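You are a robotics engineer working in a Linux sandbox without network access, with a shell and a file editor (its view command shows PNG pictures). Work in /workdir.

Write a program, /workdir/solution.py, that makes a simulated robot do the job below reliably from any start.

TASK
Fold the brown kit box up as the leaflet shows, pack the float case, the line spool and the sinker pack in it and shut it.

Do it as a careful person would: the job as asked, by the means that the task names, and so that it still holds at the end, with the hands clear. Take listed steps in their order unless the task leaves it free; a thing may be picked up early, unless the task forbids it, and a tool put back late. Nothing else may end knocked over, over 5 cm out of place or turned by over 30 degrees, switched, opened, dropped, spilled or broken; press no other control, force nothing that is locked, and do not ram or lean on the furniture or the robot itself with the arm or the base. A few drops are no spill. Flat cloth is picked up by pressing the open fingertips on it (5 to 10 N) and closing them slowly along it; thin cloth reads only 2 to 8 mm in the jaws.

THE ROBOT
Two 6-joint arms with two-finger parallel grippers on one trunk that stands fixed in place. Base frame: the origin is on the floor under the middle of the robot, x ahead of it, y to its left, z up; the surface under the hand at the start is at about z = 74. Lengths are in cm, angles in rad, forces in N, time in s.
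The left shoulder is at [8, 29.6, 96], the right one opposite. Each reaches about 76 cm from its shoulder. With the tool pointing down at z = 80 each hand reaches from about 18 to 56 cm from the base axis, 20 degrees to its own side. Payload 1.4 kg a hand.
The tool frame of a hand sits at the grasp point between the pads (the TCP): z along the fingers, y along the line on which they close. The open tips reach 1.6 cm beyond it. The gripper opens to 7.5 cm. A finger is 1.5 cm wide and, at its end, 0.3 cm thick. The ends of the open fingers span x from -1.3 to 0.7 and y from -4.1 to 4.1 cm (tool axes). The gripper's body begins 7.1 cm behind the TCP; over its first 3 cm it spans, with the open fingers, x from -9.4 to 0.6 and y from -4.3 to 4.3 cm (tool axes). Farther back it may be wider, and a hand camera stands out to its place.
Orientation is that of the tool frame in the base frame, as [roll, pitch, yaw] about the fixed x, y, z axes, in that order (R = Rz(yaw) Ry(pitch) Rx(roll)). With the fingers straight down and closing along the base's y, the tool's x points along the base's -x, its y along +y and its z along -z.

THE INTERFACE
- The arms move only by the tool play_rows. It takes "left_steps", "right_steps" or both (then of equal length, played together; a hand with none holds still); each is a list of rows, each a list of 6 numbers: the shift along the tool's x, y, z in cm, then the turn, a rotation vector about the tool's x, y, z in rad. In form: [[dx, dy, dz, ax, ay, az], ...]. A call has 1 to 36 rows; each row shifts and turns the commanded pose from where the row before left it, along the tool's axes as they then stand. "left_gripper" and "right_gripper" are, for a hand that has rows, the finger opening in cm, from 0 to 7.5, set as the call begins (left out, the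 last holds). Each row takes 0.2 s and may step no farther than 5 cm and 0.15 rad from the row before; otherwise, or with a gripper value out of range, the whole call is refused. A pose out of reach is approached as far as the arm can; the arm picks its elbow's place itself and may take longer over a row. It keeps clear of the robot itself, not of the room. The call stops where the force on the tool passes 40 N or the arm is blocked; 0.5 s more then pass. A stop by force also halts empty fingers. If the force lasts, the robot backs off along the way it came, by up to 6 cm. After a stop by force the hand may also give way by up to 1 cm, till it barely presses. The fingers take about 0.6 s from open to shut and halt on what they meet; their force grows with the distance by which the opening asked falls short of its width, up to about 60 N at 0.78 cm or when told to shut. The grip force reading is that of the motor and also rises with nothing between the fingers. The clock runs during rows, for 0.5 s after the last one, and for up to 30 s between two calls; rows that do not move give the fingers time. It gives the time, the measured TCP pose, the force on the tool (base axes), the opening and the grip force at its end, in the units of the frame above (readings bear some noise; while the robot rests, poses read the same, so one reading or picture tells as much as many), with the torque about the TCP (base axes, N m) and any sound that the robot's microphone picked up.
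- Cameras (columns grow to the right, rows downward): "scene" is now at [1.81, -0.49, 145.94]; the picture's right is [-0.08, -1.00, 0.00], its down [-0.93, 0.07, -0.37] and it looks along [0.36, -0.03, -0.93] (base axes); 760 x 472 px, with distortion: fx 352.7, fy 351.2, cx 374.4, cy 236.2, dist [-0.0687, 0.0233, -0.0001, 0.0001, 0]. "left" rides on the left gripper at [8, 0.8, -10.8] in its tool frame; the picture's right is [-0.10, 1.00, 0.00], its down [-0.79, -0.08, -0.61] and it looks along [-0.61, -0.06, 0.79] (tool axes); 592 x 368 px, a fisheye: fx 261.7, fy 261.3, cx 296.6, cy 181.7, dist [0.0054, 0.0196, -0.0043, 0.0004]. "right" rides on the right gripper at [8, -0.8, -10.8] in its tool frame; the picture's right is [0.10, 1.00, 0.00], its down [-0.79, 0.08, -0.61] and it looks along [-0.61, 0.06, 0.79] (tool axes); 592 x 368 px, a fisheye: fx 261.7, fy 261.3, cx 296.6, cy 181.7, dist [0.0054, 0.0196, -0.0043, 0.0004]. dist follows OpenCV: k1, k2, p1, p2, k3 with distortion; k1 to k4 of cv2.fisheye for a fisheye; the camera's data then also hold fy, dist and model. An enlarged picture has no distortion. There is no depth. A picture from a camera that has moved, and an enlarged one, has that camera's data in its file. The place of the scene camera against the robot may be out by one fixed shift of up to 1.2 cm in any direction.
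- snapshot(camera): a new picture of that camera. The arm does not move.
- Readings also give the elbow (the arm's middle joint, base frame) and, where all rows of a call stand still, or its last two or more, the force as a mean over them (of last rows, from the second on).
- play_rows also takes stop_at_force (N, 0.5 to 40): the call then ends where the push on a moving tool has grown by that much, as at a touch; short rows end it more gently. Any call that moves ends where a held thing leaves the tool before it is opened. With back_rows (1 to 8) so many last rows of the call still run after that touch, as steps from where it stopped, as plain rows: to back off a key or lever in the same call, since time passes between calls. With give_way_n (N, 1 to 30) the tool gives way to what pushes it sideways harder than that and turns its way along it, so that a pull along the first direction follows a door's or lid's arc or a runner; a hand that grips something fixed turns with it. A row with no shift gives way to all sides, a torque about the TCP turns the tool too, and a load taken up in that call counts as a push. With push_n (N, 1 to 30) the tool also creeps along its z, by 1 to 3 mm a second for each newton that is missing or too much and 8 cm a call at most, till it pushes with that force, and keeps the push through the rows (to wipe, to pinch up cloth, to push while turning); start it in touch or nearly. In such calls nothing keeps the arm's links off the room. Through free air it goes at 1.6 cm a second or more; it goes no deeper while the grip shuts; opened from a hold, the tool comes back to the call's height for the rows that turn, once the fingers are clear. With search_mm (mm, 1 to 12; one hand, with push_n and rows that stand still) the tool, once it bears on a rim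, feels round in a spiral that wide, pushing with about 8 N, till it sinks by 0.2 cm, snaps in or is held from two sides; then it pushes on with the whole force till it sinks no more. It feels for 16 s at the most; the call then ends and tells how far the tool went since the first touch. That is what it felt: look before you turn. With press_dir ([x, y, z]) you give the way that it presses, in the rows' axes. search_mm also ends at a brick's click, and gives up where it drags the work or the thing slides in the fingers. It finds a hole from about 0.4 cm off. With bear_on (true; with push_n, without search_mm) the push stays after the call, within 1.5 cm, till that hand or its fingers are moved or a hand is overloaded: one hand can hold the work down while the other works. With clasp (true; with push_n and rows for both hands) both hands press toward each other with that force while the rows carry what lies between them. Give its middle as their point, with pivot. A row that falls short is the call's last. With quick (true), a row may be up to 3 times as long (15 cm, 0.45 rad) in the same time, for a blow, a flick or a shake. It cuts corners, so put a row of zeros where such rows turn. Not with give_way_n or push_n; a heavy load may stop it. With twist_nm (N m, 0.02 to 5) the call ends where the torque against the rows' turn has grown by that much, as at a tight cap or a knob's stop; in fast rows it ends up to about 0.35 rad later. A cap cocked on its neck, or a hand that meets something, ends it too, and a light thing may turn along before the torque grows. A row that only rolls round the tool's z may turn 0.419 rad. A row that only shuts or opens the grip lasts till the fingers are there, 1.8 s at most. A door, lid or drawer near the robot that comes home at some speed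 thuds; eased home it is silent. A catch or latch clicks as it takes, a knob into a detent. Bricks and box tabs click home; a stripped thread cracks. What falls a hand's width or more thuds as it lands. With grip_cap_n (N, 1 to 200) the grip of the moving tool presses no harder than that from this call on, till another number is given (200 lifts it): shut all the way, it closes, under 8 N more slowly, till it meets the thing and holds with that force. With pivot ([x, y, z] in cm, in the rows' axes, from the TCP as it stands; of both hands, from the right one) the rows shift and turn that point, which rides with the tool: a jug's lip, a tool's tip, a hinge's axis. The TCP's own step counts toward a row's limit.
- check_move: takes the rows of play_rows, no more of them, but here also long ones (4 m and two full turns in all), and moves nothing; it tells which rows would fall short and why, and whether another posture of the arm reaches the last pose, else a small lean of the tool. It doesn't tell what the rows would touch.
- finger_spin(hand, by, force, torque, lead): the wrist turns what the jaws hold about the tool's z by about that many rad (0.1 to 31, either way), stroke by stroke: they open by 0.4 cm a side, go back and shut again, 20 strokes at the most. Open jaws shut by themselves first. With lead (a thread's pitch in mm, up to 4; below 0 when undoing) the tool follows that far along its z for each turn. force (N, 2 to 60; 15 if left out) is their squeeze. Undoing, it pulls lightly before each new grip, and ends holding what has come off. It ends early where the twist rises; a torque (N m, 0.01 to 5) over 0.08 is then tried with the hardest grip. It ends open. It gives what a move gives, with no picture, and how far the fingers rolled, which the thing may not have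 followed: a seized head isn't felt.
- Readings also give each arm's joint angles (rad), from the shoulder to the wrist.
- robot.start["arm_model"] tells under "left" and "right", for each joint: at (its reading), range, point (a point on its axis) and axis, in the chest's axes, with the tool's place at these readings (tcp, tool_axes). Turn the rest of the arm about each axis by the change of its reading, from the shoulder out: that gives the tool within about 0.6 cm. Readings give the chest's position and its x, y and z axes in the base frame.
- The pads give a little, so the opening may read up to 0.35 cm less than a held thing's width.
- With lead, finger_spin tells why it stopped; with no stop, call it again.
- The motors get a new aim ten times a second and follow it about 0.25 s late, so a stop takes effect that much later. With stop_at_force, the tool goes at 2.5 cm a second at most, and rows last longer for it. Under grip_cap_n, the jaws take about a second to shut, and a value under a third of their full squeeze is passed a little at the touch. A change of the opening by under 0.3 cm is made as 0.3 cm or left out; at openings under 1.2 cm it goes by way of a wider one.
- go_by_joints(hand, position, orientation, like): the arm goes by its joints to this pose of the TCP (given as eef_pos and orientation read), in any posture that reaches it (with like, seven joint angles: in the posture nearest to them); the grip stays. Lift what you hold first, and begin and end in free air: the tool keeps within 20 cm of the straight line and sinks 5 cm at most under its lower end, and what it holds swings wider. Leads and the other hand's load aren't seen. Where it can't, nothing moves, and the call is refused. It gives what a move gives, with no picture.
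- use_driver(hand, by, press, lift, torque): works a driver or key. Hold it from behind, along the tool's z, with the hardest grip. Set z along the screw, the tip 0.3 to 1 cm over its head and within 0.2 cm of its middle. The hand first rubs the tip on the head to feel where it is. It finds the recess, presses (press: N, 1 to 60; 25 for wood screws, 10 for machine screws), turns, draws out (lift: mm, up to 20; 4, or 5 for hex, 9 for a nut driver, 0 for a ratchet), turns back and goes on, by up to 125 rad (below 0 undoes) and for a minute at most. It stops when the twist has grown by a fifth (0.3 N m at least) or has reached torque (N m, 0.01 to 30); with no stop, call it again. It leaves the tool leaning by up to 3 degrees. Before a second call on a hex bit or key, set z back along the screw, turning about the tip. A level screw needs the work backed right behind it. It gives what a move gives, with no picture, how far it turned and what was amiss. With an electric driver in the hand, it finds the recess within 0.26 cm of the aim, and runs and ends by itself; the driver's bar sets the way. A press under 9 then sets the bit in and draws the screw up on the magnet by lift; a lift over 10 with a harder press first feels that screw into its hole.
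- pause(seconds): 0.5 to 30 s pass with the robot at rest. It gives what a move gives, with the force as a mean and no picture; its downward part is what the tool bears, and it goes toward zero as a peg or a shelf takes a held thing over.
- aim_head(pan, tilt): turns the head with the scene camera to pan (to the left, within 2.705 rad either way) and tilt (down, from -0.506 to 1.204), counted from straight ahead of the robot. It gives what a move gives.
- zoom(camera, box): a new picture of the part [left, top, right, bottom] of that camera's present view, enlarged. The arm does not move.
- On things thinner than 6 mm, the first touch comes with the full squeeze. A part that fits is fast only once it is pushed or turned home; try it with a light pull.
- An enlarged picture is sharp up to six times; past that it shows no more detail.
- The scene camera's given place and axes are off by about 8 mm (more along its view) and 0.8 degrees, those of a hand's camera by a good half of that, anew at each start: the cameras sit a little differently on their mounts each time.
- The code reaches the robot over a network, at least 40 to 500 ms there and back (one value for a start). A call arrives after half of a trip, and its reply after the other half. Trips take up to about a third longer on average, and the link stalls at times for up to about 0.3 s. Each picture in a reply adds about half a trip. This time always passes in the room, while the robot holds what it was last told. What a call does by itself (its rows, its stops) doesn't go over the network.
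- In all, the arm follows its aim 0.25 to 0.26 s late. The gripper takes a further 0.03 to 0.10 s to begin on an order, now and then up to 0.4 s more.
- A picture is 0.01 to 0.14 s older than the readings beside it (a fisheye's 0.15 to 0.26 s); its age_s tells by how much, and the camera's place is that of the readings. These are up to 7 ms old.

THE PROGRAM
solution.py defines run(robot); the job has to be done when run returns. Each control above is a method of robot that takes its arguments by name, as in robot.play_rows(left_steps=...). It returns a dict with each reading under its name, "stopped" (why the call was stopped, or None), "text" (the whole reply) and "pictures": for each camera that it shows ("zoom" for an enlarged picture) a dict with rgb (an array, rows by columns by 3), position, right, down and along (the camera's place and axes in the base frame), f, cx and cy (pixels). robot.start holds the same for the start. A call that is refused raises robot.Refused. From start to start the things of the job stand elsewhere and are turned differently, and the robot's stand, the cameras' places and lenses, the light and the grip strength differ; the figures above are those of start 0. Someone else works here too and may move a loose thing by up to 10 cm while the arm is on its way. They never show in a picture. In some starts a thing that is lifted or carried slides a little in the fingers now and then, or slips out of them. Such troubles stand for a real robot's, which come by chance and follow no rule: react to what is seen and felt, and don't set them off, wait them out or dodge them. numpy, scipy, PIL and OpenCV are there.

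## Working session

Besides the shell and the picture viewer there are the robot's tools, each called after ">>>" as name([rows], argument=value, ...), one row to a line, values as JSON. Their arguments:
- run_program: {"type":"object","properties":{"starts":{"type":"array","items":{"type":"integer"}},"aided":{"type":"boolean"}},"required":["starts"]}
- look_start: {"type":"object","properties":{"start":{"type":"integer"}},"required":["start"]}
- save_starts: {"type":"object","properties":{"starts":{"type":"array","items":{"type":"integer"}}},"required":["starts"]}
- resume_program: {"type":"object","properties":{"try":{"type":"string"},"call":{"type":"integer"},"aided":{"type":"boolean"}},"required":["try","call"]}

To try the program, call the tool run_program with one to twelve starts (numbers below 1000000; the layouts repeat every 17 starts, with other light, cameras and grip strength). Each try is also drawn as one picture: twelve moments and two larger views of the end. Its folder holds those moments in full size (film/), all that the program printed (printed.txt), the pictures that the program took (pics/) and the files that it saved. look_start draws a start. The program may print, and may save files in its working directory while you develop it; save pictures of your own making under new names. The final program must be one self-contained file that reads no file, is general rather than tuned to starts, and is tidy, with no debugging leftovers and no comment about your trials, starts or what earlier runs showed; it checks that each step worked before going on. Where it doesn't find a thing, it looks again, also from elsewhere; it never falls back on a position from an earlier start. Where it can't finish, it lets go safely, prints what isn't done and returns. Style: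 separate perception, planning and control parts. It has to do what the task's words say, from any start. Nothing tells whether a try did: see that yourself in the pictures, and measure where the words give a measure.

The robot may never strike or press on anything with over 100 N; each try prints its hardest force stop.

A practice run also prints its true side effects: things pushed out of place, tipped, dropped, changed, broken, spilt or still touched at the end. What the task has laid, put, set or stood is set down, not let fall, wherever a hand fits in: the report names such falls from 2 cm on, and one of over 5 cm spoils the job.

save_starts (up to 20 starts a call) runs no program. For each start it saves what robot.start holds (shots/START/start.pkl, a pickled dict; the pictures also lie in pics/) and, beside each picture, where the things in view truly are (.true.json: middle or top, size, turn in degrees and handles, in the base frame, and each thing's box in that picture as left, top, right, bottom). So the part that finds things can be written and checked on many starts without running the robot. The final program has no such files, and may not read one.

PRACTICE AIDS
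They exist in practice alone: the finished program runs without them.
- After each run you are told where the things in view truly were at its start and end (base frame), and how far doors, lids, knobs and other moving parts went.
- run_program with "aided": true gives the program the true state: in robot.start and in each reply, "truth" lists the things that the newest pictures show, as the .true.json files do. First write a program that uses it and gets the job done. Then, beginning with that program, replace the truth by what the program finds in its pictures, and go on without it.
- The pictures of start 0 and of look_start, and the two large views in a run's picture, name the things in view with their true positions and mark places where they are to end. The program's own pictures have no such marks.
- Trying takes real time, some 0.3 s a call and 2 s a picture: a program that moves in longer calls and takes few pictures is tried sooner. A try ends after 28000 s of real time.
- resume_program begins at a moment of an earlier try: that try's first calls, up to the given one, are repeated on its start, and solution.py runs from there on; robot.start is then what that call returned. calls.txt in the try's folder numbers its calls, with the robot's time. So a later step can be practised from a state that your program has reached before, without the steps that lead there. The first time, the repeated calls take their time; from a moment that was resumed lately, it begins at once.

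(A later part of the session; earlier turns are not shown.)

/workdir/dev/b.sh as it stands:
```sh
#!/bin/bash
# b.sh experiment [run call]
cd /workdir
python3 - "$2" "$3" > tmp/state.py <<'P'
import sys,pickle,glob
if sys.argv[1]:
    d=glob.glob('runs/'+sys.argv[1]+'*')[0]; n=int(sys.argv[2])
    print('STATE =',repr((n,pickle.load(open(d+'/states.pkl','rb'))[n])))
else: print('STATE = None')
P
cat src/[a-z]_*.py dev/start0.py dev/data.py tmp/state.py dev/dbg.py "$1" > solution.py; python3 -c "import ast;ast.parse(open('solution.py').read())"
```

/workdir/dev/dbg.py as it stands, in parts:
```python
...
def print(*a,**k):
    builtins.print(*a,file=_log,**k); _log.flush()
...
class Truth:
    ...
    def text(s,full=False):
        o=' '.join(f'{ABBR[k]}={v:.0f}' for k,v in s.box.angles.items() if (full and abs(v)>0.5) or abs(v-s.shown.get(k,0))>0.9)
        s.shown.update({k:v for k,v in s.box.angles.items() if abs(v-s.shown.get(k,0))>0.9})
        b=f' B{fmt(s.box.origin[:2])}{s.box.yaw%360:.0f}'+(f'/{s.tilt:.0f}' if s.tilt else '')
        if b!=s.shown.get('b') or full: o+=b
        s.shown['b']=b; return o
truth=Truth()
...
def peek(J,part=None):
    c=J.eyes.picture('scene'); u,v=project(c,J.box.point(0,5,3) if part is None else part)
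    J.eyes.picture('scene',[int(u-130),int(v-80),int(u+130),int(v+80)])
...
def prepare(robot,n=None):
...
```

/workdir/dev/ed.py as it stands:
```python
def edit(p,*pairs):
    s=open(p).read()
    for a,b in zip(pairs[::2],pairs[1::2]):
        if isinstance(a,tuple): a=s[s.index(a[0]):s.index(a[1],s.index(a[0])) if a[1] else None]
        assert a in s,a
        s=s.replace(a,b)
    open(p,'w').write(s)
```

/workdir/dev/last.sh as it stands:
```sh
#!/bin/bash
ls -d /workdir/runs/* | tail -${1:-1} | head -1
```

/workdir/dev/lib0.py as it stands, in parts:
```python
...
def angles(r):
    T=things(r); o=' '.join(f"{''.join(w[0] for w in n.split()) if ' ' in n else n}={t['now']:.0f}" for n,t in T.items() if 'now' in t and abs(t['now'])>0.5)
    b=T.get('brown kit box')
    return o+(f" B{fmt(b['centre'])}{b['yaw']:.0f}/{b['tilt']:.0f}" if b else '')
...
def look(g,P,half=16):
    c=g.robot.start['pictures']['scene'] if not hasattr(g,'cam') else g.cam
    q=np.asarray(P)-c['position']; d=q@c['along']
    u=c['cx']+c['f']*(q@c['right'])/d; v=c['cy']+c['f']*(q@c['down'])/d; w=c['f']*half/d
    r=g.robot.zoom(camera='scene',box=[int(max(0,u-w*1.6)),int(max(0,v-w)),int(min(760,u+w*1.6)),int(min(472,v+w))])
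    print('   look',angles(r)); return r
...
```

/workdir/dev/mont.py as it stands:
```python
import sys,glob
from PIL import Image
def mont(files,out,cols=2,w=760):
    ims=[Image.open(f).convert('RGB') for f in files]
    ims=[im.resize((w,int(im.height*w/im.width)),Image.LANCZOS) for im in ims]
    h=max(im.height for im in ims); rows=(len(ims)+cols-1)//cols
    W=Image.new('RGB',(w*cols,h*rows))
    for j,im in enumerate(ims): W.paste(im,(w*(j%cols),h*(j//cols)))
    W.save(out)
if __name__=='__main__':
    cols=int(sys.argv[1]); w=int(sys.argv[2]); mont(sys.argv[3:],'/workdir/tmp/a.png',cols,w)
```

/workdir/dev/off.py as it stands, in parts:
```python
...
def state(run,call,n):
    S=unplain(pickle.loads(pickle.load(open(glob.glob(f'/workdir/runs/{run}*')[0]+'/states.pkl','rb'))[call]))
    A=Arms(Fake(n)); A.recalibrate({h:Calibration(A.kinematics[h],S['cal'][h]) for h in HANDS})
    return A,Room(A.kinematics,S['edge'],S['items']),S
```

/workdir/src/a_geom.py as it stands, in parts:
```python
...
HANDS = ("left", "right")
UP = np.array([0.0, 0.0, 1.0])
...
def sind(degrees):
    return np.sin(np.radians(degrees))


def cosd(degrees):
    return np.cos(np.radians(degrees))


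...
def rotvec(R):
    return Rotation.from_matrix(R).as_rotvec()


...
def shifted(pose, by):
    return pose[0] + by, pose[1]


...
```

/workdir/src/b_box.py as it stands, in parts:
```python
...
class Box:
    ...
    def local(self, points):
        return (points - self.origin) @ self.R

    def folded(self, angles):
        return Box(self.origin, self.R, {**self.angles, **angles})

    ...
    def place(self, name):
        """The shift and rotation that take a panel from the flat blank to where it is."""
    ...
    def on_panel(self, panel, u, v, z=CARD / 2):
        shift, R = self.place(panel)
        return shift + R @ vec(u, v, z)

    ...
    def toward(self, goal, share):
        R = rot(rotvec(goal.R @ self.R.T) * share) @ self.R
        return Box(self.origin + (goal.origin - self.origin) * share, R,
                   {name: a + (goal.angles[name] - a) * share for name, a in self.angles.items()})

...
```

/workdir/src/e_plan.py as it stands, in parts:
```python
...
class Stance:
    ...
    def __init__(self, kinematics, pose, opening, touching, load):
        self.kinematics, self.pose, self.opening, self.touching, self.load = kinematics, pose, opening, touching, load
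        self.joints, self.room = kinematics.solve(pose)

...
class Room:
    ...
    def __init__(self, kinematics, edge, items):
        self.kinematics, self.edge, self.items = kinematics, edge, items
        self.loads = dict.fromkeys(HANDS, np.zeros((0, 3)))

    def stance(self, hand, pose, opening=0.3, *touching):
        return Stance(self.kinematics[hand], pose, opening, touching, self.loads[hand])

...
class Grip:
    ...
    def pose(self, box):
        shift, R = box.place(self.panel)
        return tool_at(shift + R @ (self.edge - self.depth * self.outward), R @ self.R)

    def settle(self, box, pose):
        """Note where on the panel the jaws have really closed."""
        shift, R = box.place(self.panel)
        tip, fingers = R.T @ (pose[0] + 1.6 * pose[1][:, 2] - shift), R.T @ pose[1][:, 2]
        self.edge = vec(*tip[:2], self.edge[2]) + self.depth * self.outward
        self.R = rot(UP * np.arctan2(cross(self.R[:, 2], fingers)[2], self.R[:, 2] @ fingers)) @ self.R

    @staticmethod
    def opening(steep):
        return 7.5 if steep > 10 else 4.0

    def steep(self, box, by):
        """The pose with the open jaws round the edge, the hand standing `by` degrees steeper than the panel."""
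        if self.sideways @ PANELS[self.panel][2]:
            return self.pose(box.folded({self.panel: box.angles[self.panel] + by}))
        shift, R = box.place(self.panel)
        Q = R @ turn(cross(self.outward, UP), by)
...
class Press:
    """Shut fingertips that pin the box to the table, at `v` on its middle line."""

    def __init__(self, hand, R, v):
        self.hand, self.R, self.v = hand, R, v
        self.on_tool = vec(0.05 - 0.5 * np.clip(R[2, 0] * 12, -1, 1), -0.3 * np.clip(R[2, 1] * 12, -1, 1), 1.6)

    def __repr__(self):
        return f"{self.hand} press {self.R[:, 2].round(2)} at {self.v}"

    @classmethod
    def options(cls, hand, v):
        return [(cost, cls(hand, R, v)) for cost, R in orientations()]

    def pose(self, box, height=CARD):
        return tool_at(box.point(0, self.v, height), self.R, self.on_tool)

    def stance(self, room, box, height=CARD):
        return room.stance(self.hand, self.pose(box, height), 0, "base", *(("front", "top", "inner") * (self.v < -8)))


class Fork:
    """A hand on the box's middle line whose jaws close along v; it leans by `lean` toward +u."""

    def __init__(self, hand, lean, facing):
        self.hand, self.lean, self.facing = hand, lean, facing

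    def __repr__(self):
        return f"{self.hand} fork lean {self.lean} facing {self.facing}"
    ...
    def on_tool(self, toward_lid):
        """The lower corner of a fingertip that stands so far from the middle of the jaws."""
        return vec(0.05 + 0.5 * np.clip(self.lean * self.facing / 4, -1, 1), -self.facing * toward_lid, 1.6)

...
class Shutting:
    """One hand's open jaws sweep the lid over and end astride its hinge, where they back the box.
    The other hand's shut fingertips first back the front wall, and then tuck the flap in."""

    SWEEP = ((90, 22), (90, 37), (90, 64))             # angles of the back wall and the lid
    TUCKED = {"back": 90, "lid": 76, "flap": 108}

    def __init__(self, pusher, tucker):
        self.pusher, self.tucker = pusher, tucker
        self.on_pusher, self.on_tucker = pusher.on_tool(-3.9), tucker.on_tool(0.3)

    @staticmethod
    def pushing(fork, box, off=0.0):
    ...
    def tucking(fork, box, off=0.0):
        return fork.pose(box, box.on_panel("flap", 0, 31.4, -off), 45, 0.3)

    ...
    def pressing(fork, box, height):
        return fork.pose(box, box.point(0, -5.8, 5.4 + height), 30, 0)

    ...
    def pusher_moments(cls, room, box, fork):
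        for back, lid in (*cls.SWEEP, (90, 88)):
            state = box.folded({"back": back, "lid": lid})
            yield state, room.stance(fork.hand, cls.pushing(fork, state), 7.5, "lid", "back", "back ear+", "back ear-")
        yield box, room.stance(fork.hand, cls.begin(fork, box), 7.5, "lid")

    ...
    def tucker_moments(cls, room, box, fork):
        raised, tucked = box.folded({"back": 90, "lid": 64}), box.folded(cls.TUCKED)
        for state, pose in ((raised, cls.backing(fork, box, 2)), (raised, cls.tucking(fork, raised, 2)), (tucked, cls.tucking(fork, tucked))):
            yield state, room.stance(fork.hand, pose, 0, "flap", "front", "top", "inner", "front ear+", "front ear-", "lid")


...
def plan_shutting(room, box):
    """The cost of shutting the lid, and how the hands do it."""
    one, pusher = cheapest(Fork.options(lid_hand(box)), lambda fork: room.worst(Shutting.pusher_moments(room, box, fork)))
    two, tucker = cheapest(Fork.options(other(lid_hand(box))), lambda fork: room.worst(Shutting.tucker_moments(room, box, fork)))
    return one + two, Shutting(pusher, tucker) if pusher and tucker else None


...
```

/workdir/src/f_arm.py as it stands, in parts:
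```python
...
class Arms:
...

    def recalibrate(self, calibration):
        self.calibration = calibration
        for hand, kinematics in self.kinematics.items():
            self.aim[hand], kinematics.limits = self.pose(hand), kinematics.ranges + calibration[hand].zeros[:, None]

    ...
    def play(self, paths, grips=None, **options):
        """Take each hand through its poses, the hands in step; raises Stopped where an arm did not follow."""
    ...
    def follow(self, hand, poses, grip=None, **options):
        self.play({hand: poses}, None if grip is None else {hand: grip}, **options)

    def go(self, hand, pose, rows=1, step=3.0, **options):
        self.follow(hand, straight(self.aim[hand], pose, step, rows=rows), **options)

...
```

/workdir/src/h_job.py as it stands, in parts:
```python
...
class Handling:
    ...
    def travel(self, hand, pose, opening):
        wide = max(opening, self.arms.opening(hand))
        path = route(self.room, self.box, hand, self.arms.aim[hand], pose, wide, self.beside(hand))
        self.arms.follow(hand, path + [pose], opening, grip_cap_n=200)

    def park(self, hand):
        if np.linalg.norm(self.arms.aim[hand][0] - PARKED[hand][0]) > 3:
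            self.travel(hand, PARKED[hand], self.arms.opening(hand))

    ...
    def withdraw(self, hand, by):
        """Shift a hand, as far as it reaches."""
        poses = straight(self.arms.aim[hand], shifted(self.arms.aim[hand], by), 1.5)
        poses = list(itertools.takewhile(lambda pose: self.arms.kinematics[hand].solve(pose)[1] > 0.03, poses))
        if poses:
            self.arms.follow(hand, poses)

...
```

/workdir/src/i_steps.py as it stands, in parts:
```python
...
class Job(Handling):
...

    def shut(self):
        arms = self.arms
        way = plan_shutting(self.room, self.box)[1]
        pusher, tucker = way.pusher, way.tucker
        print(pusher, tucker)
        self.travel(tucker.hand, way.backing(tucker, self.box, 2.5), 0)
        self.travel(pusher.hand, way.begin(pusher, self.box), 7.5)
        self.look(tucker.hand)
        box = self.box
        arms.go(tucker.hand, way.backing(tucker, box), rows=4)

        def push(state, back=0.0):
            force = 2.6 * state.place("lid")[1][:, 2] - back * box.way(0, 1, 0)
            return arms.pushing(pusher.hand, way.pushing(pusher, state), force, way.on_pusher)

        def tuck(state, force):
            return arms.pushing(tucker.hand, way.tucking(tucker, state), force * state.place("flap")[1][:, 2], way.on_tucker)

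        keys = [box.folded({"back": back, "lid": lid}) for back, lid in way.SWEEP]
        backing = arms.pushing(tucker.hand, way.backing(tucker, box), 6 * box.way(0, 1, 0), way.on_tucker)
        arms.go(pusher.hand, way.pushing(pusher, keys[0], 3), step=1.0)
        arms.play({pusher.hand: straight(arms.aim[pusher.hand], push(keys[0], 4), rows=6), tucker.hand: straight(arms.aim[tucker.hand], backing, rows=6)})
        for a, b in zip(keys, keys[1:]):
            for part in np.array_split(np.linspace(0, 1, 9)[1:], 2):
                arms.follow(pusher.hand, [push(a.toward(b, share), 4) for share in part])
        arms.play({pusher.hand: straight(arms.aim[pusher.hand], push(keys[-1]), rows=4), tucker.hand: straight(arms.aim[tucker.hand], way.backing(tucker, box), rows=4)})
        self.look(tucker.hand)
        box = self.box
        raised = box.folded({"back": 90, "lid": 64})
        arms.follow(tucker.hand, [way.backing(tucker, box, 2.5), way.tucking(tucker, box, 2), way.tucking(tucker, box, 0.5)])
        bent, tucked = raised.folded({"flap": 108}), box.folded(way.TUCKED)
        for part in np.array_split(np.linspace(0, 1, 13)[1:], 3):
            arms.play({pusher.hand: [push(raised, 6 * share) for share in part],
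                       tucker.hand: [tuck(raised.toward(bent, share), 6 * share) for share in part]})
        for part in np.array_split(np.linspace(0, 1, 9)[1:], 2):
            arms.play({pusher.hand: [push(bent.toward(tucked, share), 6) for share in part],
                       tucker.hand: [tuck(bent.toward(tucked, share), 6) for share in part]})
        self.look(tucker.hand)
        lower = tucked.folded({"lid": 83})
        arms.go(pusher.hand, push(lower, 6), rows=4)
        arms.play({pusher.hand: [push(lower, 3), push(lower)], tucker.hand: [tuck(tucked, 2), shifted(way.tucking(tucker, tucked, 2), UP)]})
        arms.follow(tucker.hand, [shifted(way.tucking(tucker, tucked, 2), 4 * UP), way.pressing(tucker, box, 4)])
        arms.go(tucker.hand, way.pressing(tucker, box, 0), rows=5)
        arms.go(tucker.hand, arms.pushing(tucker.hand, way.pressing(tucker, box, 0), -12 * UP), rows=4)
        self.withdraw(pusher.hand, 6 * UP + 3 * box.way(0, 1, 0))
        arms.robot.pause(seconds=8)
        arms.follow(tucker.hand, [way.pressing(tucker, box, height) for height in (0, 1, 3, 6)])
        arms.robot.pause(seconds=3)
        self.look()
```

>>> resume_program(try="046_start3", call=116, aided=true)

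```text
start 3: the program ran to its end; ended at 559 s after 151 calls; force stops 0; side effects: none; picture: runs/050_start3/film.png
truly, at the start (base frame, cm): brown kit box middle [42.4, -0.3, 74.1], turned 169.0 degrees; float case middle [44.1, 27.2, 74.9], turned 6.0 degrees; brown kit box inside top [42.4, -0.4, 74.3], turned 169.0 degrees; line spool middle [57.7, 24.4, 74.8], turned -103.0 degrees; sinker pack middle [47.7, -41.4, 74.9], turned -96.0 degrees; brown kit box right back ear middle [29.3, -8.5, 74.1], turned to 0.0 degrees (shut 90.0, open 0.0); brown kit box back wall middle [40.3, -10.8, 74.1], turned to -0.0 degrees (shut 90.0, open 0.0); brown kit box right lid wing middle [28.2, -19.1, 74.1], turned to 0.0 degrees (shut 90.0, open 0.0); brown kit box right side middle [31.4, 2.0, 74.1], turned to 0.0 degrees (shut 90.0, open 0.0); brown kit box lid middle [38.2, -20.8, 74.1], turned to 0.0 degrees (shut 90.0, open 0.0); brown kit box left back ear middle [51.3, -13.0, 74.1], turned to 0.0 degrees (shut 90.0, open 0.0); brown kit box left lid wing middle [48.1, -23.1, 74.1], turned to 0.0 degrees (shut 90.0, open 0.0); brown kit box lid flap middle [36.3, -30.3, 74.1], turned to 0.0 degrees (shut 90.0, open 0.0); brown kit box left side middle [53.4, -2.5, 74.1], turned to 0.0 degrees (shut 90.0, open 0.0); brown kit box right front ear middle [33.6, 12.5, 74.1], turned to -0.0 degrees (shut 90.0, open 0.0); brown kit box front wall middle [44.5, 10.2, 74.1], turned to -0.0 degrees (shut 90.0, open 0.0)
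truly, at the end (base frame, cm): brown kit box middle [39.1, 20.9, 74.1], turned -178.0 degrees; float case middle [39.1, 18.0, 75.2], turned 4.0 degrees; brown kit box inside top [39.1, 20.7, 74.3], turned -178.0 degrees; line spool middle [42.3, 23.0, 75.1], turned -149.0 degrees; sinker pack middle [34.8, 22.7, 75.2], turned 95.0 degrees; brown kit box right front ear middle [33.0, 28.5, 76.8], turned to 89.6 degrees (shut 90.0, open 0.0); brown kit box wall top middle [38.8, 28.7, 79.3], turned to 78.9 degrees (shut 90.0, open 0.0); brown kit box front wall middle [38.8, 29.0, 76.7], turned to 89.6 degrees (shut 90.0, open 0.0); brown kit box inner wall middle [38.8, 28.3, 76.9], turned to 100.2 degrees (shut 90.0, open 0.0); brown kit box right side middle [30.4, 20.5, 76.7], turned to 88.8 degrees (shut 90.0, open 0.0); brown kit box right back ear middle [33.6, 12.9, 76.8], turned to 91.4 degrees (shut 90.0, open 0.0); brown kit box left side middle [47.8, 21.2, 76.7], turned to 88.7 degrees (shut 90.0, open 0.0); brown kit box right lid wing middle [31.5, 4.5, 83.6], turned to 88.8 degrees (shut 90.0, open 0.0); brown kit box left back ear middle [45.3, 13.4, 76.8], turned to 92.1 degrees (shut 90.0, open 0.0); brown kit box back wall middle [39.5, 10.3, 75.1], turned to 21.6 degrees (shut 90.0, open 0.0)
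truly, parts that move: brown kit box right back ear turns from 90 (shut) to 0 (open) degrees: 0 at the start, 0 to 125 on the way, 91.4 at the end; brown kit box back wall turns from 90 (shut) to 0 (open) degrees: -0 at the start, -0 to 57.2 on the way, 21.6 at the end; brown kit box right lid wing turns from 90 (shut) to 0 (open) degrees: 0 at the start, 0 to 152.6 on the way, 88.8 at the end; brown kit box right side turns from 90 (shut) to 0 (open) degrees: 0 at the start, 0 to 90.2 on the way, 88.8 at the end; brown kit box lid turns from 90 (shut) to 0 (open) degrees: 0 at the start, 0 to 68.9 on the way, 36.1 at the end; brown kit box left back ear turns from 90 (shut) to 0 (open) degrees: 0 at the start, 0 to 128.2 on the way, 92.1 at the end; brown kit box left lid wing turns from 90 (shut) to 0 (open) degrees: 0 at the start, -1.1 to 146.5 on the way, 86.4 at the end; brown kit box lid flap turns from 90 (shut) to 0 (open) degrees: 0 at the start, -18.2 to 126.9 on the way, 62.9 at the end
```

```bash
cd /workdir; D=$(dev/last.sh); grep -v ^CAL $D/log.txt | tail -n +12| cut -c1-170
```

```text
#130 287s r[0.3 3.3 -0.1] F[1 2 -21] w0.0/42 
#131 288s l[-0.1 -6.7 3.5] F[0 1 -5] w3.8/1 T=72 I=41
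#132 289s l[0.0 -6.8 2.5] F[-2 1 -5] w3.2/2 T=92 I=44 s+=90 fe+=93 s-=90 fe-=93
#133 290s l[0.0 -6.8 1.9] F[-1 1 -5] w3.0/2 T=97 I=50 fe+=92 fe-=92
#135 292s l[-0.2 -7.6 2.1] F[-1 -1 -1] w2.1/4 F=89 T=89 I=72 fe+=90 fe-=90
#136 293s l[-0.2 -7.7 2.2] F[-2 4 -2] w1.4/56 F=90 T=74 I=96
#137 294s l[-0.3 -7.6 2.0] F[-2 1 -3] w2.2/2 F=88 T=78 I=82 s+=88 s-=88
#138 295s l[-0.2 -7.9 2.0] F[-1 1 -3] w0.9/43 F=90 T=72 I=109 B[38.9 0.6]180
#139 296s l[-0.3 -8.0 2.0] F[-0 1 -5] w0.9/14 
#140 297s l[-0.1 -8.0 1.9] F[0 -1 -13] w0.9/14 T=73 I=107
#141 298s l[-0.1 -8.1 1.6] F[2 -0 -14] w0.9/12 T=80 I=100 heard: click, click
#142 300s l[-0.3 -8.0 1.8] F[-1 0 -2] w0.9/11 
#143 300s l[-0.3 -8.0 1.8] F[-0 -1 0] w2.4/0 
#144 302s l[0.2 -8.0 1.9] F[1 0 0] w2.4/0 
#145 303s l[0.2 -7.9 1.9] F[1 -1 0] w0.9/56 
#146 304s r[1.1 4.0 7.1] F[-0 -1 1] w0.0/42 
== front 147 304s F=90 T=80 I=101 L=14 fl=20 s+=89 w+=1 fe+=90 be+=92 s-=89 fe-=90 be-=92 B[38.9 0.6]180
(39,1,165) right flap along 0 lean 0 facing 1 35
#148 306s l[0.2 -8.1 1.9] F[-0 -0 1] w0.9/56  B[39.0 0.5]165
#149 309s r[0.8 32.3 8.8] F[-0 0 0] w7.5/0 
#151 311s r[0.6 31.2 5.0] F[0 0 0] w7.5/0 
#152 312s r[0.7 29.6 6.0] F[-0 -0 0] w0.2/56 T=80 B=-2 L=14 fl=57 B[38.9 0.2]165
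#153 313s r[0.7 29.6 6.0] F[-2 -2 0] w0.2/56 
#154 316s l[0.3 -8.0 1.8] F[1 -1 -5] w0.9/56 r[0.8 8.6 22.9] F[-3 -4 3] w0.2/56 T=81 B=61 L=38 fl=-13 B[39.1 1.0]165
#156 325s l[0.2 -7.8 2.0] F[-0 -0 1] w0.9/56 r[0.6 21.6 19.1] F[2 0 -2] w0.2/56 B=33 L=28 fl=-1 B[39.1 0.9]165
#157 327s r[0.6 21.6 18.9] F[-0 0 -0] w4.0/0 L=23 B[39.2 0.9]165
#158 328s r[0.5 23.7 22.7] F[1 -0 2] w4.0/0 B=25 L=18 B[39.1 0.9]165
== back 159 328s F=90 T=80 I=101 B=25 L=18 fl=-1 s+=89 w+=1 fe+=90 be+=91 s-=89 fe-=90 be-=92 B[39.1 0.9]165
(45,4,165) right wing+ along 0.2 lean 0.0 facing -1.0 25
== wing+ 172 364s F=90 T=80 I=101 B=21 L=18 fl=-4 s+=89 w+=89 fe+=90 be+=91 s-=89 fe-=90 be-=92 B[44.6 3.4]164
(39,9,165) right wing- along -0.2 lean -0.0 facing 1.0 0
== wing- 185 398s F=90 T=79 I=101 B=18 L=18 fl=-4 s+=89 w+=89 fe+=90 be+=91 s-=89 w-=87 fe-=90 be-=92 B[38.4 9.2]166/1
(39,6,195) right flap along 0 lean 15 facing 1 35
== flap 197 425s F=90 T=79 I=101 B=23 L=18 fl=68 s+=89 w+=89 fe+=90 be+=91 s-=89 w-=87 fe-=90 be-=92 B[38.6 6.4]196/2
(39,6,180)
== left 201 430s F=90 T=79 I=100 B=23 L=18 fl=68 s+=89 w+=89 fe+=90 be+=91 s-=89 w-=86 fe-=90 be-=92 B[38.8 6.4]180
float case left pick roll 0 lean 15 180
== float case 212 449s F=90 T=79 I=100 B=22 L=18 fl=68 s+=89 w+=89 fe+=90 be+=91 s-=89 w-=86 fe-=90 be-=92 B[38.8 6.4]180
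line spool left pick roll 60 lean 15 30
== line spool 222 465s F=90 T=79 I=100 B=22 L=18 fl=68 s+=89 w+=89 fe+=90 be+=91 s-=89 w-=86 fe-=90 be-=92 B[38.8 6.4]180
sinker pack right pick roll 0 lean 15 270
== sinker pack 234 497s F=90 T=79 I=100 B=22 L=18 fl=68 s+=89 w+=89 fe+=90 be+=91 s-=89 w-=86 fe-=90 be-=92 B[38.8 6.4]180
right fork lean 0 facing 1 left fork lean 0 facing 1
#235 500s l[0.2 -11.2 3.9] F[-0 0 0] w0.0/39 
#236 507s r[0.7 27.4 8.3] F[0 0 0] w7.5/0 B=22 L=17
#238 508s l[0.2 -8.7 4.0] F[2 0 1] w0.0/39 
#239 512s r[0.8 11.8 7.6] F[0 -1 -2] w7.5/0 B=43 L=65 B[38.8 6.6]180
#240 514s l[0.3 -8.4 4.1] F[1 9 -0] w0.0/39 r[1.1 9.7 7.4] F[-1 -11 -4] w7.5/0 B=49 L=69 be+=100 be-=100 B[39.0 6.7]181/2
#241 515s r[1.0 9.5 7.4] F[-1 -13 -5] w7.5/0 B=50 L=68 be+=107 be-=105 B[39.0 6.8]181/6
#242 517s r[1.0 9.6 7.7] F[-2 -16 -6] w7.5/0 B=52 L=67 be+=112 be-=111 B[39.1 6.9]182/8
#243 518s r[1.2 10.3 8.9] F[-2 -21 -13] w7.4/0 B=53 be+=115 be-=118 B[39.4 8.0]182
#244 519s r[1.3 10.0 8.8] F[-2 -22 -19] w7.4/0 B=55 L=65 be+=121 be-=123
#245 521s l[0.3 -8.5 3.6] F[1 8 -3] w0.0/40 r[1.2 9.9 8.6] F[0 -17 -19] w7.5/0 B=57 L=64 be+=125 be-=128 B[39.4 8.3]182
#247 523s l[-0.1 6.8 17.1] F[-2 1 1] w0.0/38 B=40 L=49 fl=63 be+=92 be-=92 B[39.0 15.4]181
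#248 525s l[0.5 3.2 9.2] F[-2 -0 -1] w0.0/39 r[1.1 16.5 4.2] F[0 -2 -0] w7.5/0 B=35 L=42 B[39.2 18.9]182
#249 526s l[0.5 5.1 9.1] F[1 -0 -0] w0.0/39 r[1.2 16.6 4.6] F[-0 -1 0] w7.5/0  B[39.2 19.7]182
#250 528s l[0.7 7.4 9.3] F[-1 0 0] w0.0/39 r[1.2 16.7 5.1] F[0 -1 1] w7.5/0  B[39.1 20.7]182
#251 529s l[0.6 7.3 8.3] F[0 0 0] w0.0/39 r[1.3 16.9 4.4] F[0 -1 -0] w7.5/0 B=32 B[39.1 20.8]182
#252 530s l[0.6 7.3 6.9] F[0 -0 0] w0.0/40 r[1.2 17.0 3.6] F[-2 -1 0] w7.5/0 B=31
#254 532s r[1.3 17.2 2.8] F[1 1 1] w7.5/0 B=30 L=41
#255 533s l[0.4 3.5 6.6] F[-1 -1 1] w0.0/39 r[1.4 18.4 2.2] F[-2 1 0] w7.5/0 B=28 L=38
#256 534s l[0.3 6.5 9.3] F[-0 -0 1] w0.0/38 
#257 536s l[0.3 6.6 5.3] F[-0 -0 -1] w0.0/39  B[39.1 20.9]182
#258 537s l[1.4 4.2 2.0] F[0 1 -0] w0.0/40 
#259 539s r[1.7 22.3 7.6] F[-1 -0 1] w7.5/0 B=26 L=36
#261 549s l[0.3 6.7 11.3] F[0 -1 0] w0.0/39 
== shut 263 549s F=90 T=79 I=100 B=26 L=36 fl=63 s+=89 w+=89 fe+=90 be+=91 s-=89 w-=86 fe-=90 be-=92 B[39.1 20.9]182
#264 555s l[14.4 -21.7 24.8] F[-1 -0 1] w0.0/40 
#265 559s r[17.8 62.4 26.0] F[-0 -0 0] w7.5/0 B=22
END 267 F=90 T=79 I=100 B=22 L=36 fl=63 s+=89 w+=89 fe+=90 be+=91 s-=89 w-=86 fe-=90 be-=92 B[39.1 20.9]182
```

```bash
cd /workdir; python3 - <<'E'
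exec(open('dev/ed.py').read())
edit('src/e_plan.py',
("    SWEEP = ((90, 22)","    def __init__(self, pusher"),'''    TILT, SPREAD, RAISED = 65, 29, 64      # the hand's greatest tilt; the lid's angles with the jaws spread, and for tucking
    TUCKED = {"back": 90, "lid": 76, "flap": 108}

''',
("    @staticmethod\n    def pushing(fork, box, off","    @staticmethod\n    def backing"),'''    @classmethod
    def raising(cls, fork, box, off=0.0, opening=0.0):
        """The lower fingertip stands `off` behind the top of the upright back wall."""
        return fork.pose(box, box.point(0, 8.3 + off, 4.2), -cls.TILT, opening / 2)

    @staticmethod
    def pushing(fork, box, lid):
        """The lower fingertip stands on the upright back wall, and the upper one on the lid."""
        tilt = max(35, np.degrees(np.arccos(0.876 * sind(lid))))
        point = box.folded({"back": 90, "lid": lid}).on_panel("lid", 0, 13.26 + 7.65 * cosd(tilt) / sind(lid), 0)
        return fork.pose(box, point, -tilt, -3.9)

    @staticmethod
    def overhang(box):
        """How far behind the back wall's place the jaws are clear of the leaning lid."""
        return box.local(box.on_panel("lid", 0, 28.55))[1] - 8.3 - np.interp(box.angles["back"] + box.angles["lid"], (35, 60), (3, 6))

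''',
("        for back, lid in (*cls.SWEEP","    @classmethod\n    def tucker_moments"),'''        for lid in (cls.SPREAD, cls.RAISED, 88):
            yield (box.folded({"back": 90, "lid": lid}),
                   room.stance(fork.hand, cls.pushing(fork, box, lid), 7.5, "lid", "back", "back ear+", "back ear-"))
        yield box, room.stance(fork.hand, cls.raising(fork, box, cls.overhang(box)), 0, "lid")

''','"lid": 64}), box.folded(cls.TUCKED)','"lid": cls.RAISED}), box.folded(cls.TUCKED)')
edit('src/f_arm.py',"    def recalibrate(",'''    def realign(self, hand):
        """In free air the tool stands where it is commanded to; take a mismatch as an error in what was sent."""
        (p, R), (q, Q) = self.pose(hand), self.aim[hand]
        if np.linalg.norm(p - q) > 0.3 or np.linalg.norm(rotvec(R @ Q.T)) > 0.02:
            self.sent[hand] = self.sent[hand][0] + p - q, R @ Q.T @ self.sent[hand][1]

    def recalibrate(''')
edit('src/h_job.py',"opening, grip_cap_n=200)\n\n    def park","opening, grip_cap_n=200)\n        self.arms.realign(hand)\n\n    def park")
edit('src/i_steps.py',("    def shut(self):",None),'''    def shut(self):
        arms = self.arms
        way = plan_shutting(self.room, self.box)[1]
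        pusher, tucker = way.pusher, way.tucker
        print(pusher, tucker)
        self.travel(tucker.hand, way.backing(tucker, self.box, 2.5), 0)
        self.travel(pusher.hand, way.raising(pusher, self.box, way.overhang(self.box)), 0)
        self.look(tucker.hand)
        box = self.box
        ahead = -box.way(0, 1, 0)

        def backing(force):
            return arms.pushing(tucker.hand, way.backing(tucker, box), -force * ahead, way.on_tucker)

        def raising(off, opening, force):
            return arms.pushing(pusher.hand, way.raising(pusher, box, off, opening), force * ahead, pusher.on_tool(opening / 2))

        def push(lid, back=0.0):
            force = 2.6 * box.folded({"back": 90, "lid": lid}).place("lid")[1][:, 2] + back * ahead
            return arms.pushing(pusher.hand, way.pushing(pusher, box, lid), force, way.on_pusher)

        def tuck(state, force):
            return arms.pushing(tucker.hand, way.tucking(tucker, state), force * state.place("flap")[1][:, 2], way.on_tucker)

        arms.go(tucker.hand, backing(0), rows=4)
        arms.go(pusher.hand, raising(6, 0, 0), step=1.5)
        for part in np.array_split(np.linspace(0, 1, 13)[1:], 3):
            arms.play({pusher.hand: [raising(6 - 6 * share, 0, 7 * share) for share in part], tucker.hand: [backing(7 * share) for share in part]})
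        for opening in (2.5, 5, 7.5):
            arms.go(pusher.hand, raising(0, opening, 7), rows=1, grip=opening)
        for part in np.array_split(np.linspace(way.SPREAD, way.RAISED, 16), 4):
            arms.follow(pusher.hand, [push(lid, 5.5) for lid in part])
        arms.play({pusher.hand: [push(way.RAISED, force) for force in (4, 2, 0, 0)], tucker.hand: [backing(force) for force in (5, 3, 1, 0)]})
        self.look(tucker.hand)
        box = self.box
        raised = box.folded({"back": 90, "lid": way.RAISED})
        arms.follow(tucker.hand, [way.backing(tucker, box, 2.5), way.tucking(tucker, box, 2), way.tucking(tucker, box, 0.5)])
        bent, tucked = raised.folded({"flap": 108}), box.folded(way.TUCKED)
        for part in np.array_split(np.linspace(0, 1, 13)[1:], 3):
            arms.play({pusher.hand: [push(way.RAISED, 6 * share) for share in part],
                       tucker.hand: [tuck(raised.toward(bent, share), 6 * share) for share in part]})
        for part in np.array_split(np.linspace(0, 1, 9)[1:], 2):
            states = [bent.toward(tucked, share) for share in part]
            arms.play({pusher.hand: [push(state.angles["lid"], 6) for state in states], tucker.hand: [tuck(state, 6) for state in states]})
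        self.look(tucker.hand)
        arms.go(pusher.hand, push(83, 6), rows=4)
        arms.play({pusher.hand: [push(83, 3), push(83)], tucker.hand: [tuck(tucked, 2), shifted(way.tucking(tucker, tucked, 2), UP)]})
        arms.follow(tucker.hand, [shifted(way.tucking(tucker, tucked, 2), 4 * UP), way.pressing(tucker, box, 4)])
        arms.go(tucker.hand, way.pressing(tucker, box, 0), rows=5)
        arms.go(tucker.hand, arms.pushing(tucker.hand, way.pressing(tucker, box, 0), -12 * UP), rows=4)
        self.withdraw(pusher.hand, 6 * UP + 3 * box.way(0, 1, 0))
        arms.robot.pause(seconds=8)
        arms.follow(tucker.hand, [way.pressing(tucker, box, height) for height in (0, 1, 3, 6)])
        arms.robot.pause(seconds=3)
        self.look()
''')
E
cat > dev/x12.py <<'E'
def job(robot):
    J=prepare(robot); A=J.arms; R=A.robot
    def mark(s): print('==',s,R.n,f"{A.reply['clock']:.0f}s",truth.text(True))
    J.look()
    J.shut(); mark('shut')
    for h in HANDS: J.park(h)
    peek(J)
E
dev/b.sh dev/x12.py 050 234
```

```text
(no output)
```

>>> resume_program(try="050_start3", call=234, aided=true)

```text
start 3: the program ran to its end; ended at 562 s after 39 calls; force stops 0; side effects: none; picture: runs/051_start3/film.png
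truly, at the start (base frame, cm): brown kit box middle [42.4, -0.3, 74.1], turned 169.0 degrees; float case middle [44.1, 27.2, 74.9], turned 6.0 degrees; brown kit box inside top [42.4, -0.4, 74.3], turned 169.0 degrees; line spool middle [57.7, 24.4, 74.8], turned -103.0 degrees; sinker pack middle [47.7, -41.4, 74.9], turned -96.0 degrees; brown kit box right back ear middle [29.3, -8.5, 74.1], turned to 0.0 degrees (shut 90.0, open 0.0); brown kit box back wall middle [40.3, -10.8, 74.1], turned to -0.0 degrees (shut 90.0, open 0.0); brown kit box right lid wing middle [28.2, -19.1, 74.1], turned to 0.0 degrees (shut 90.0, open 0.0); brown kit box right side middle [31.4, 2.0, 74.1], turned to 0.0 degrees (shut 90.0, open 0.0); brown kit box lid middle [38.2, -20.8, 74.1], turned to 0.0 degrees (shut 90.0, open 0.0); brown kit box left back ear middle [51.3, -13.0, 74.1], turned to 0.0 degrees (shut 90.0, open 0.0); brown kit box left lid wing middle [48.1, -23.1, 74.1], turned to 0.0 degrees (shut 90.0, open 0.0); brown kit box lid flap middle [36.3, -30.3, 74.1], turned to 0.0 degrees (shut 90.0, open 0.0); brown kit box left side middle [53.4, -2.5, 74.1], turned to 0.0 degrees (shut 90.0, open 0.0); brown kit box right front ear middle [33.6, 12.5, 74.1], turned to -0.0 degrees (shut 90.0, open 0.0); brown kit box front wall middle [44.5, 10.2, 74.1], turned to -0.0 degrees (shut 90.0, open 0.0)
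truly, at the end (base frame, cm): brown kit box middle [38.7, 6.5, 74.1], turned -180.0 degrees; brown kit box inside top [38.7, 6.3, 74.3], turned -180.0 degrees; line spool middle [41.8, 9.2, 75.1], turned -150.0 degrees; sinker pack middle [34.8, 8.0, 75.2], turned 91.0 degrees; brown kit box right front ear middle [32.9, 14.3, 76.7], turned to 89.6 degrees (shut 90.0, open 0.0); brown kit box wall top middle [38.7, 14.3, 79.3], turned to 79.0 degrees (shut 90.0, open 0.0); brown kit box front wall middle [38.7, 14.7, 76.7], turned to 89.6 degrees (shut 90.0, open 0.0); brown kit box inner wall middle [38.7, 14.0, 76.9], turned to 100.1 degrees (shut 90.0, open 0.0); brown kit box lid flap middle [38.7, 13.5, 77.0], turned to 87.0 degrees (shut 90.0, open 0.0); brown kit box right side middle [30.0, 6.5, 76.7], turned to 89.6 degrees (shut 90.0, open 0.0); brown kit box right lid wing middle [30.4, 6.1, 77.2], turned to 88.7 degrees (shut 90.0, open 0.0); brown kit box lid middle [38.7, 5.8, 79.2], turned to 92.8 degrees (shut 90.0, open 0.0)
truly, parts that move: brown kit box right back ear turns from 90 (shut) to 0 (open) degrees: 0 at the start, 0 to 93.7 on the way, 90.6 at the end; brown kit box back wall turns from 90 (shut) to 0 (open) degrees: -0 at the start, -0 to 90.6 on the way, 87.7 at the end; brown kit box right lid wing turns from 90 (shut) to 0 (open) degrees: 0 at the start, 0 to 152.6 on the way, 88.7 at the end; brown kit box right side turns from 90 (shut) to 0 (open) degrees: 0 at the start, 0 to 90.2 on the way, 89.6 at the end; brown kit box lid turns from 90 (shut) to 0 (open) degrees: 0 at the start, 0 to 92.8 on the way, 92.8 at the end; brown kit box left back ear turns from 90 (shut) to 0 (open) degrees: 0 at the start, 0 to 93.9 on the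 way, 90.6 at the end; brown kit box left lid wing turns from 90 (shut) to 0 (open) degrees: 0 at the start, -1.1 to 146.5 on the way, 87.9 at the end; brown kit box lid flap turns from 90 (shut) to 0 (open) degrees: 0 at the start, -18.2 to 131.2 on the way, 87 at the end
```

```bash
cd /workdir; D=$(dev/last.sh); grep -v ^CAL $D/log.txt | cut -c1-170
```

```text
right fork lean 0 facing 1 left fork lean 0 facing 1
#236 500s l[0.2 -11.2 3.8] F[-0 -0 0] w0.0/39 F=90 T=79 I=100 B=22 L=18 fl=68 s+=89 w+=89 fe+=90 be+=91 s-=89 w-=86 fe-=90 be-=92 B[38.8 6.4]180
#237 508s r[0.8 22.0 4.0] F[1 0 1] w0.0/41 
#239 510s l[-0.1 -8.6 4.1] F[1 -0 0] w0.0/39 
#240 511s r[-0.2 14.4 4.1] F[1 -0 -1] w0.0/41 B=29 L=20
#241 512s l[-0.0 -8.5 4.3] F[0 2 -0] w0.0/39 r[-0.0 12.2 4.0] F[-1 -1 0] w0.0/40 B=45 B[38.8 6.3]180
#242 514s l[-0.0 -8.5 4.4] F[-0 4 1] w0.0/39 r[-0.1 10.0 4.8] F[-1 -4 -2] w0.0/40 F=90 B=70
#243 515s l[-0.0 -8.4 4.6] F[0 6 -1] w0.0/39 r[-0.0 8.2 4.0] F[-1 -8 -1] w0.0/40 B=90 B[38.8 6.1]180
#244 516s r[-0.1 7.9 5.3] F[0 -4 -1] w2.5/0 L=34 be+=93 be-=94 B[38.8 6.5]180
#245 517s r[-0.1 7.0 6.4] F[1 -6 1] w5.0/1 L=34 B[38.8 6.3]180
#246 518s r[-0.1 6.4 7.4] F[2 -6 0] w7.5/0 L=31 B[38.8 6.2]180
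#247 519s r[-0.2 6.0 6.7] F[-0 -5 0] w7.5/0 L=42 B[38.7 6.2]180
#248 520s r[-0.2 5.6 6.5] F[0 -5 -2] w7.5/0 L=51
#249 522s r[-0.1 5.2 6.2] F[0 -6 -2] w7.5/0 L=59
#250 523s r[-0.1 5.0 5.9] F[-1 -5 -2] w7.5/0 L=65
#251 525s l[-0.2 -8.8 4.5] F[0 1 -0] w0.0/39 r[-0.1 5.2 5.6] F[-0 -0 -2] w7.5/0 F=90 L=67
#253 526s l[-0.0 -8.8 9.5] F[1 -0 -1] w0.0/39 
#254 528s l[0.0 -7.4 9.4] F[-0 0 -0] w0.0/40 r[-0.1 5.1 5.6] F[-0 -0 0] w7.5/0 fl=70 B[38.7 6.3]180
#255 529s l[0.1 -6.7 9.2] F[0 3 -1] w0.0/39 r[-0.1 5.1 5.7] F[1 -3 -0] w7.5/0 fl=96 be+=92 be-=92
#256 530s l[0.0 -6.1 9.2] F[1 5 -2] w0.0/39 r[-0.0 5.1 5.8] F[-0 -4 -0] w7.5/0 L=68 fl=119
#257 532s l[-0.0 -6.1 8.1] F[-0 3 -1] w0.0/39 r[-0.0 4.9 5.7] F[2 -4 -3] w7.5/0 B=90 L=71 fl=121
#258 533s l[-0.1 -5.9 6.8] F[1 2 -1] w0.0/39 r[-0.1 4.9 5.4] F[1 -5 -4] w7.5/0 B=90 fl=126
#260 535s r[-0.0 5.0 5.3] F[0 -5 -7] w7.5/0 fl=131 B[38.8 6.6]180
#261 536s l[-0.0 -8.7 6.7] F[1 -0 -0] w0.0/39 r[0.1 5.7 3.8] F[-1 -0 -2] w7.5/0 B=87 L=88 fl=91 be+=89 w-=88 be-=89 B[38.7 6.5]180
#262 537s l[-0.1 -5.5 9.7] F[-0 -0 1] w0.0/39 
#263 539s l[-0.1 -5.6 5.8] F[0 -0 -1] w0.0/39 L=90 fl=90
#264 540s l[-0.0 -6.3 4.2] F[1 -1 -9] w0.0/39 B=91 L=92 fl=88 be+=94 be-=94
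#265 542s r[0.6 9.2 8.5] F[0 -0 0] w7.5/0 
#267 552s l[-0.1 -5.4 11.6] F[1 1 0] w0.0/39 B=88 fl=87 be+=91 be-=91
== shut 269 552s F=90 T=79 I=100 B=88 L=93 fl=87 s+=89 w+=89 fe+=90 be+=91 s-=89 w-=88 fe-=90 be-=91 B[38.7 6.5]180
#270 558s l[14.7 -35.6 24.5] F[-0 0 -1] w0.0/39 
#271 562s r[14.7 48.5 24.4] F[1 0 -0] w7.5/0 
END 273 F=90 T=79 I=100 B=88 L=93 fl=87 s+=90 w+=89 fe+=90 be+=91 s-=90 w-=88 fe-=90 be-=91 B[38.7 6.5]180
```

```bash
cd /workdir; ls runs/051_start3/pics | tr '\n' ' '; python3 dev/mont.py 2 600 $(ls runs/051_start3/pics/*left.png | tail -2) $(ls runs/051_start3/pics/*scene.png | tail -1) $(ls runs/051_start3/pics/*zoom.png | tail -1)
```

```text
279_scene.json 279_scene.png 282_left.json 282_left.png 297_left.json 297_left.png 304_left.json 304_left.png 315_scene.json 315_scene.png 318_scene.json 318_scene.png 319_zoom.json 319_zoom.png 
```

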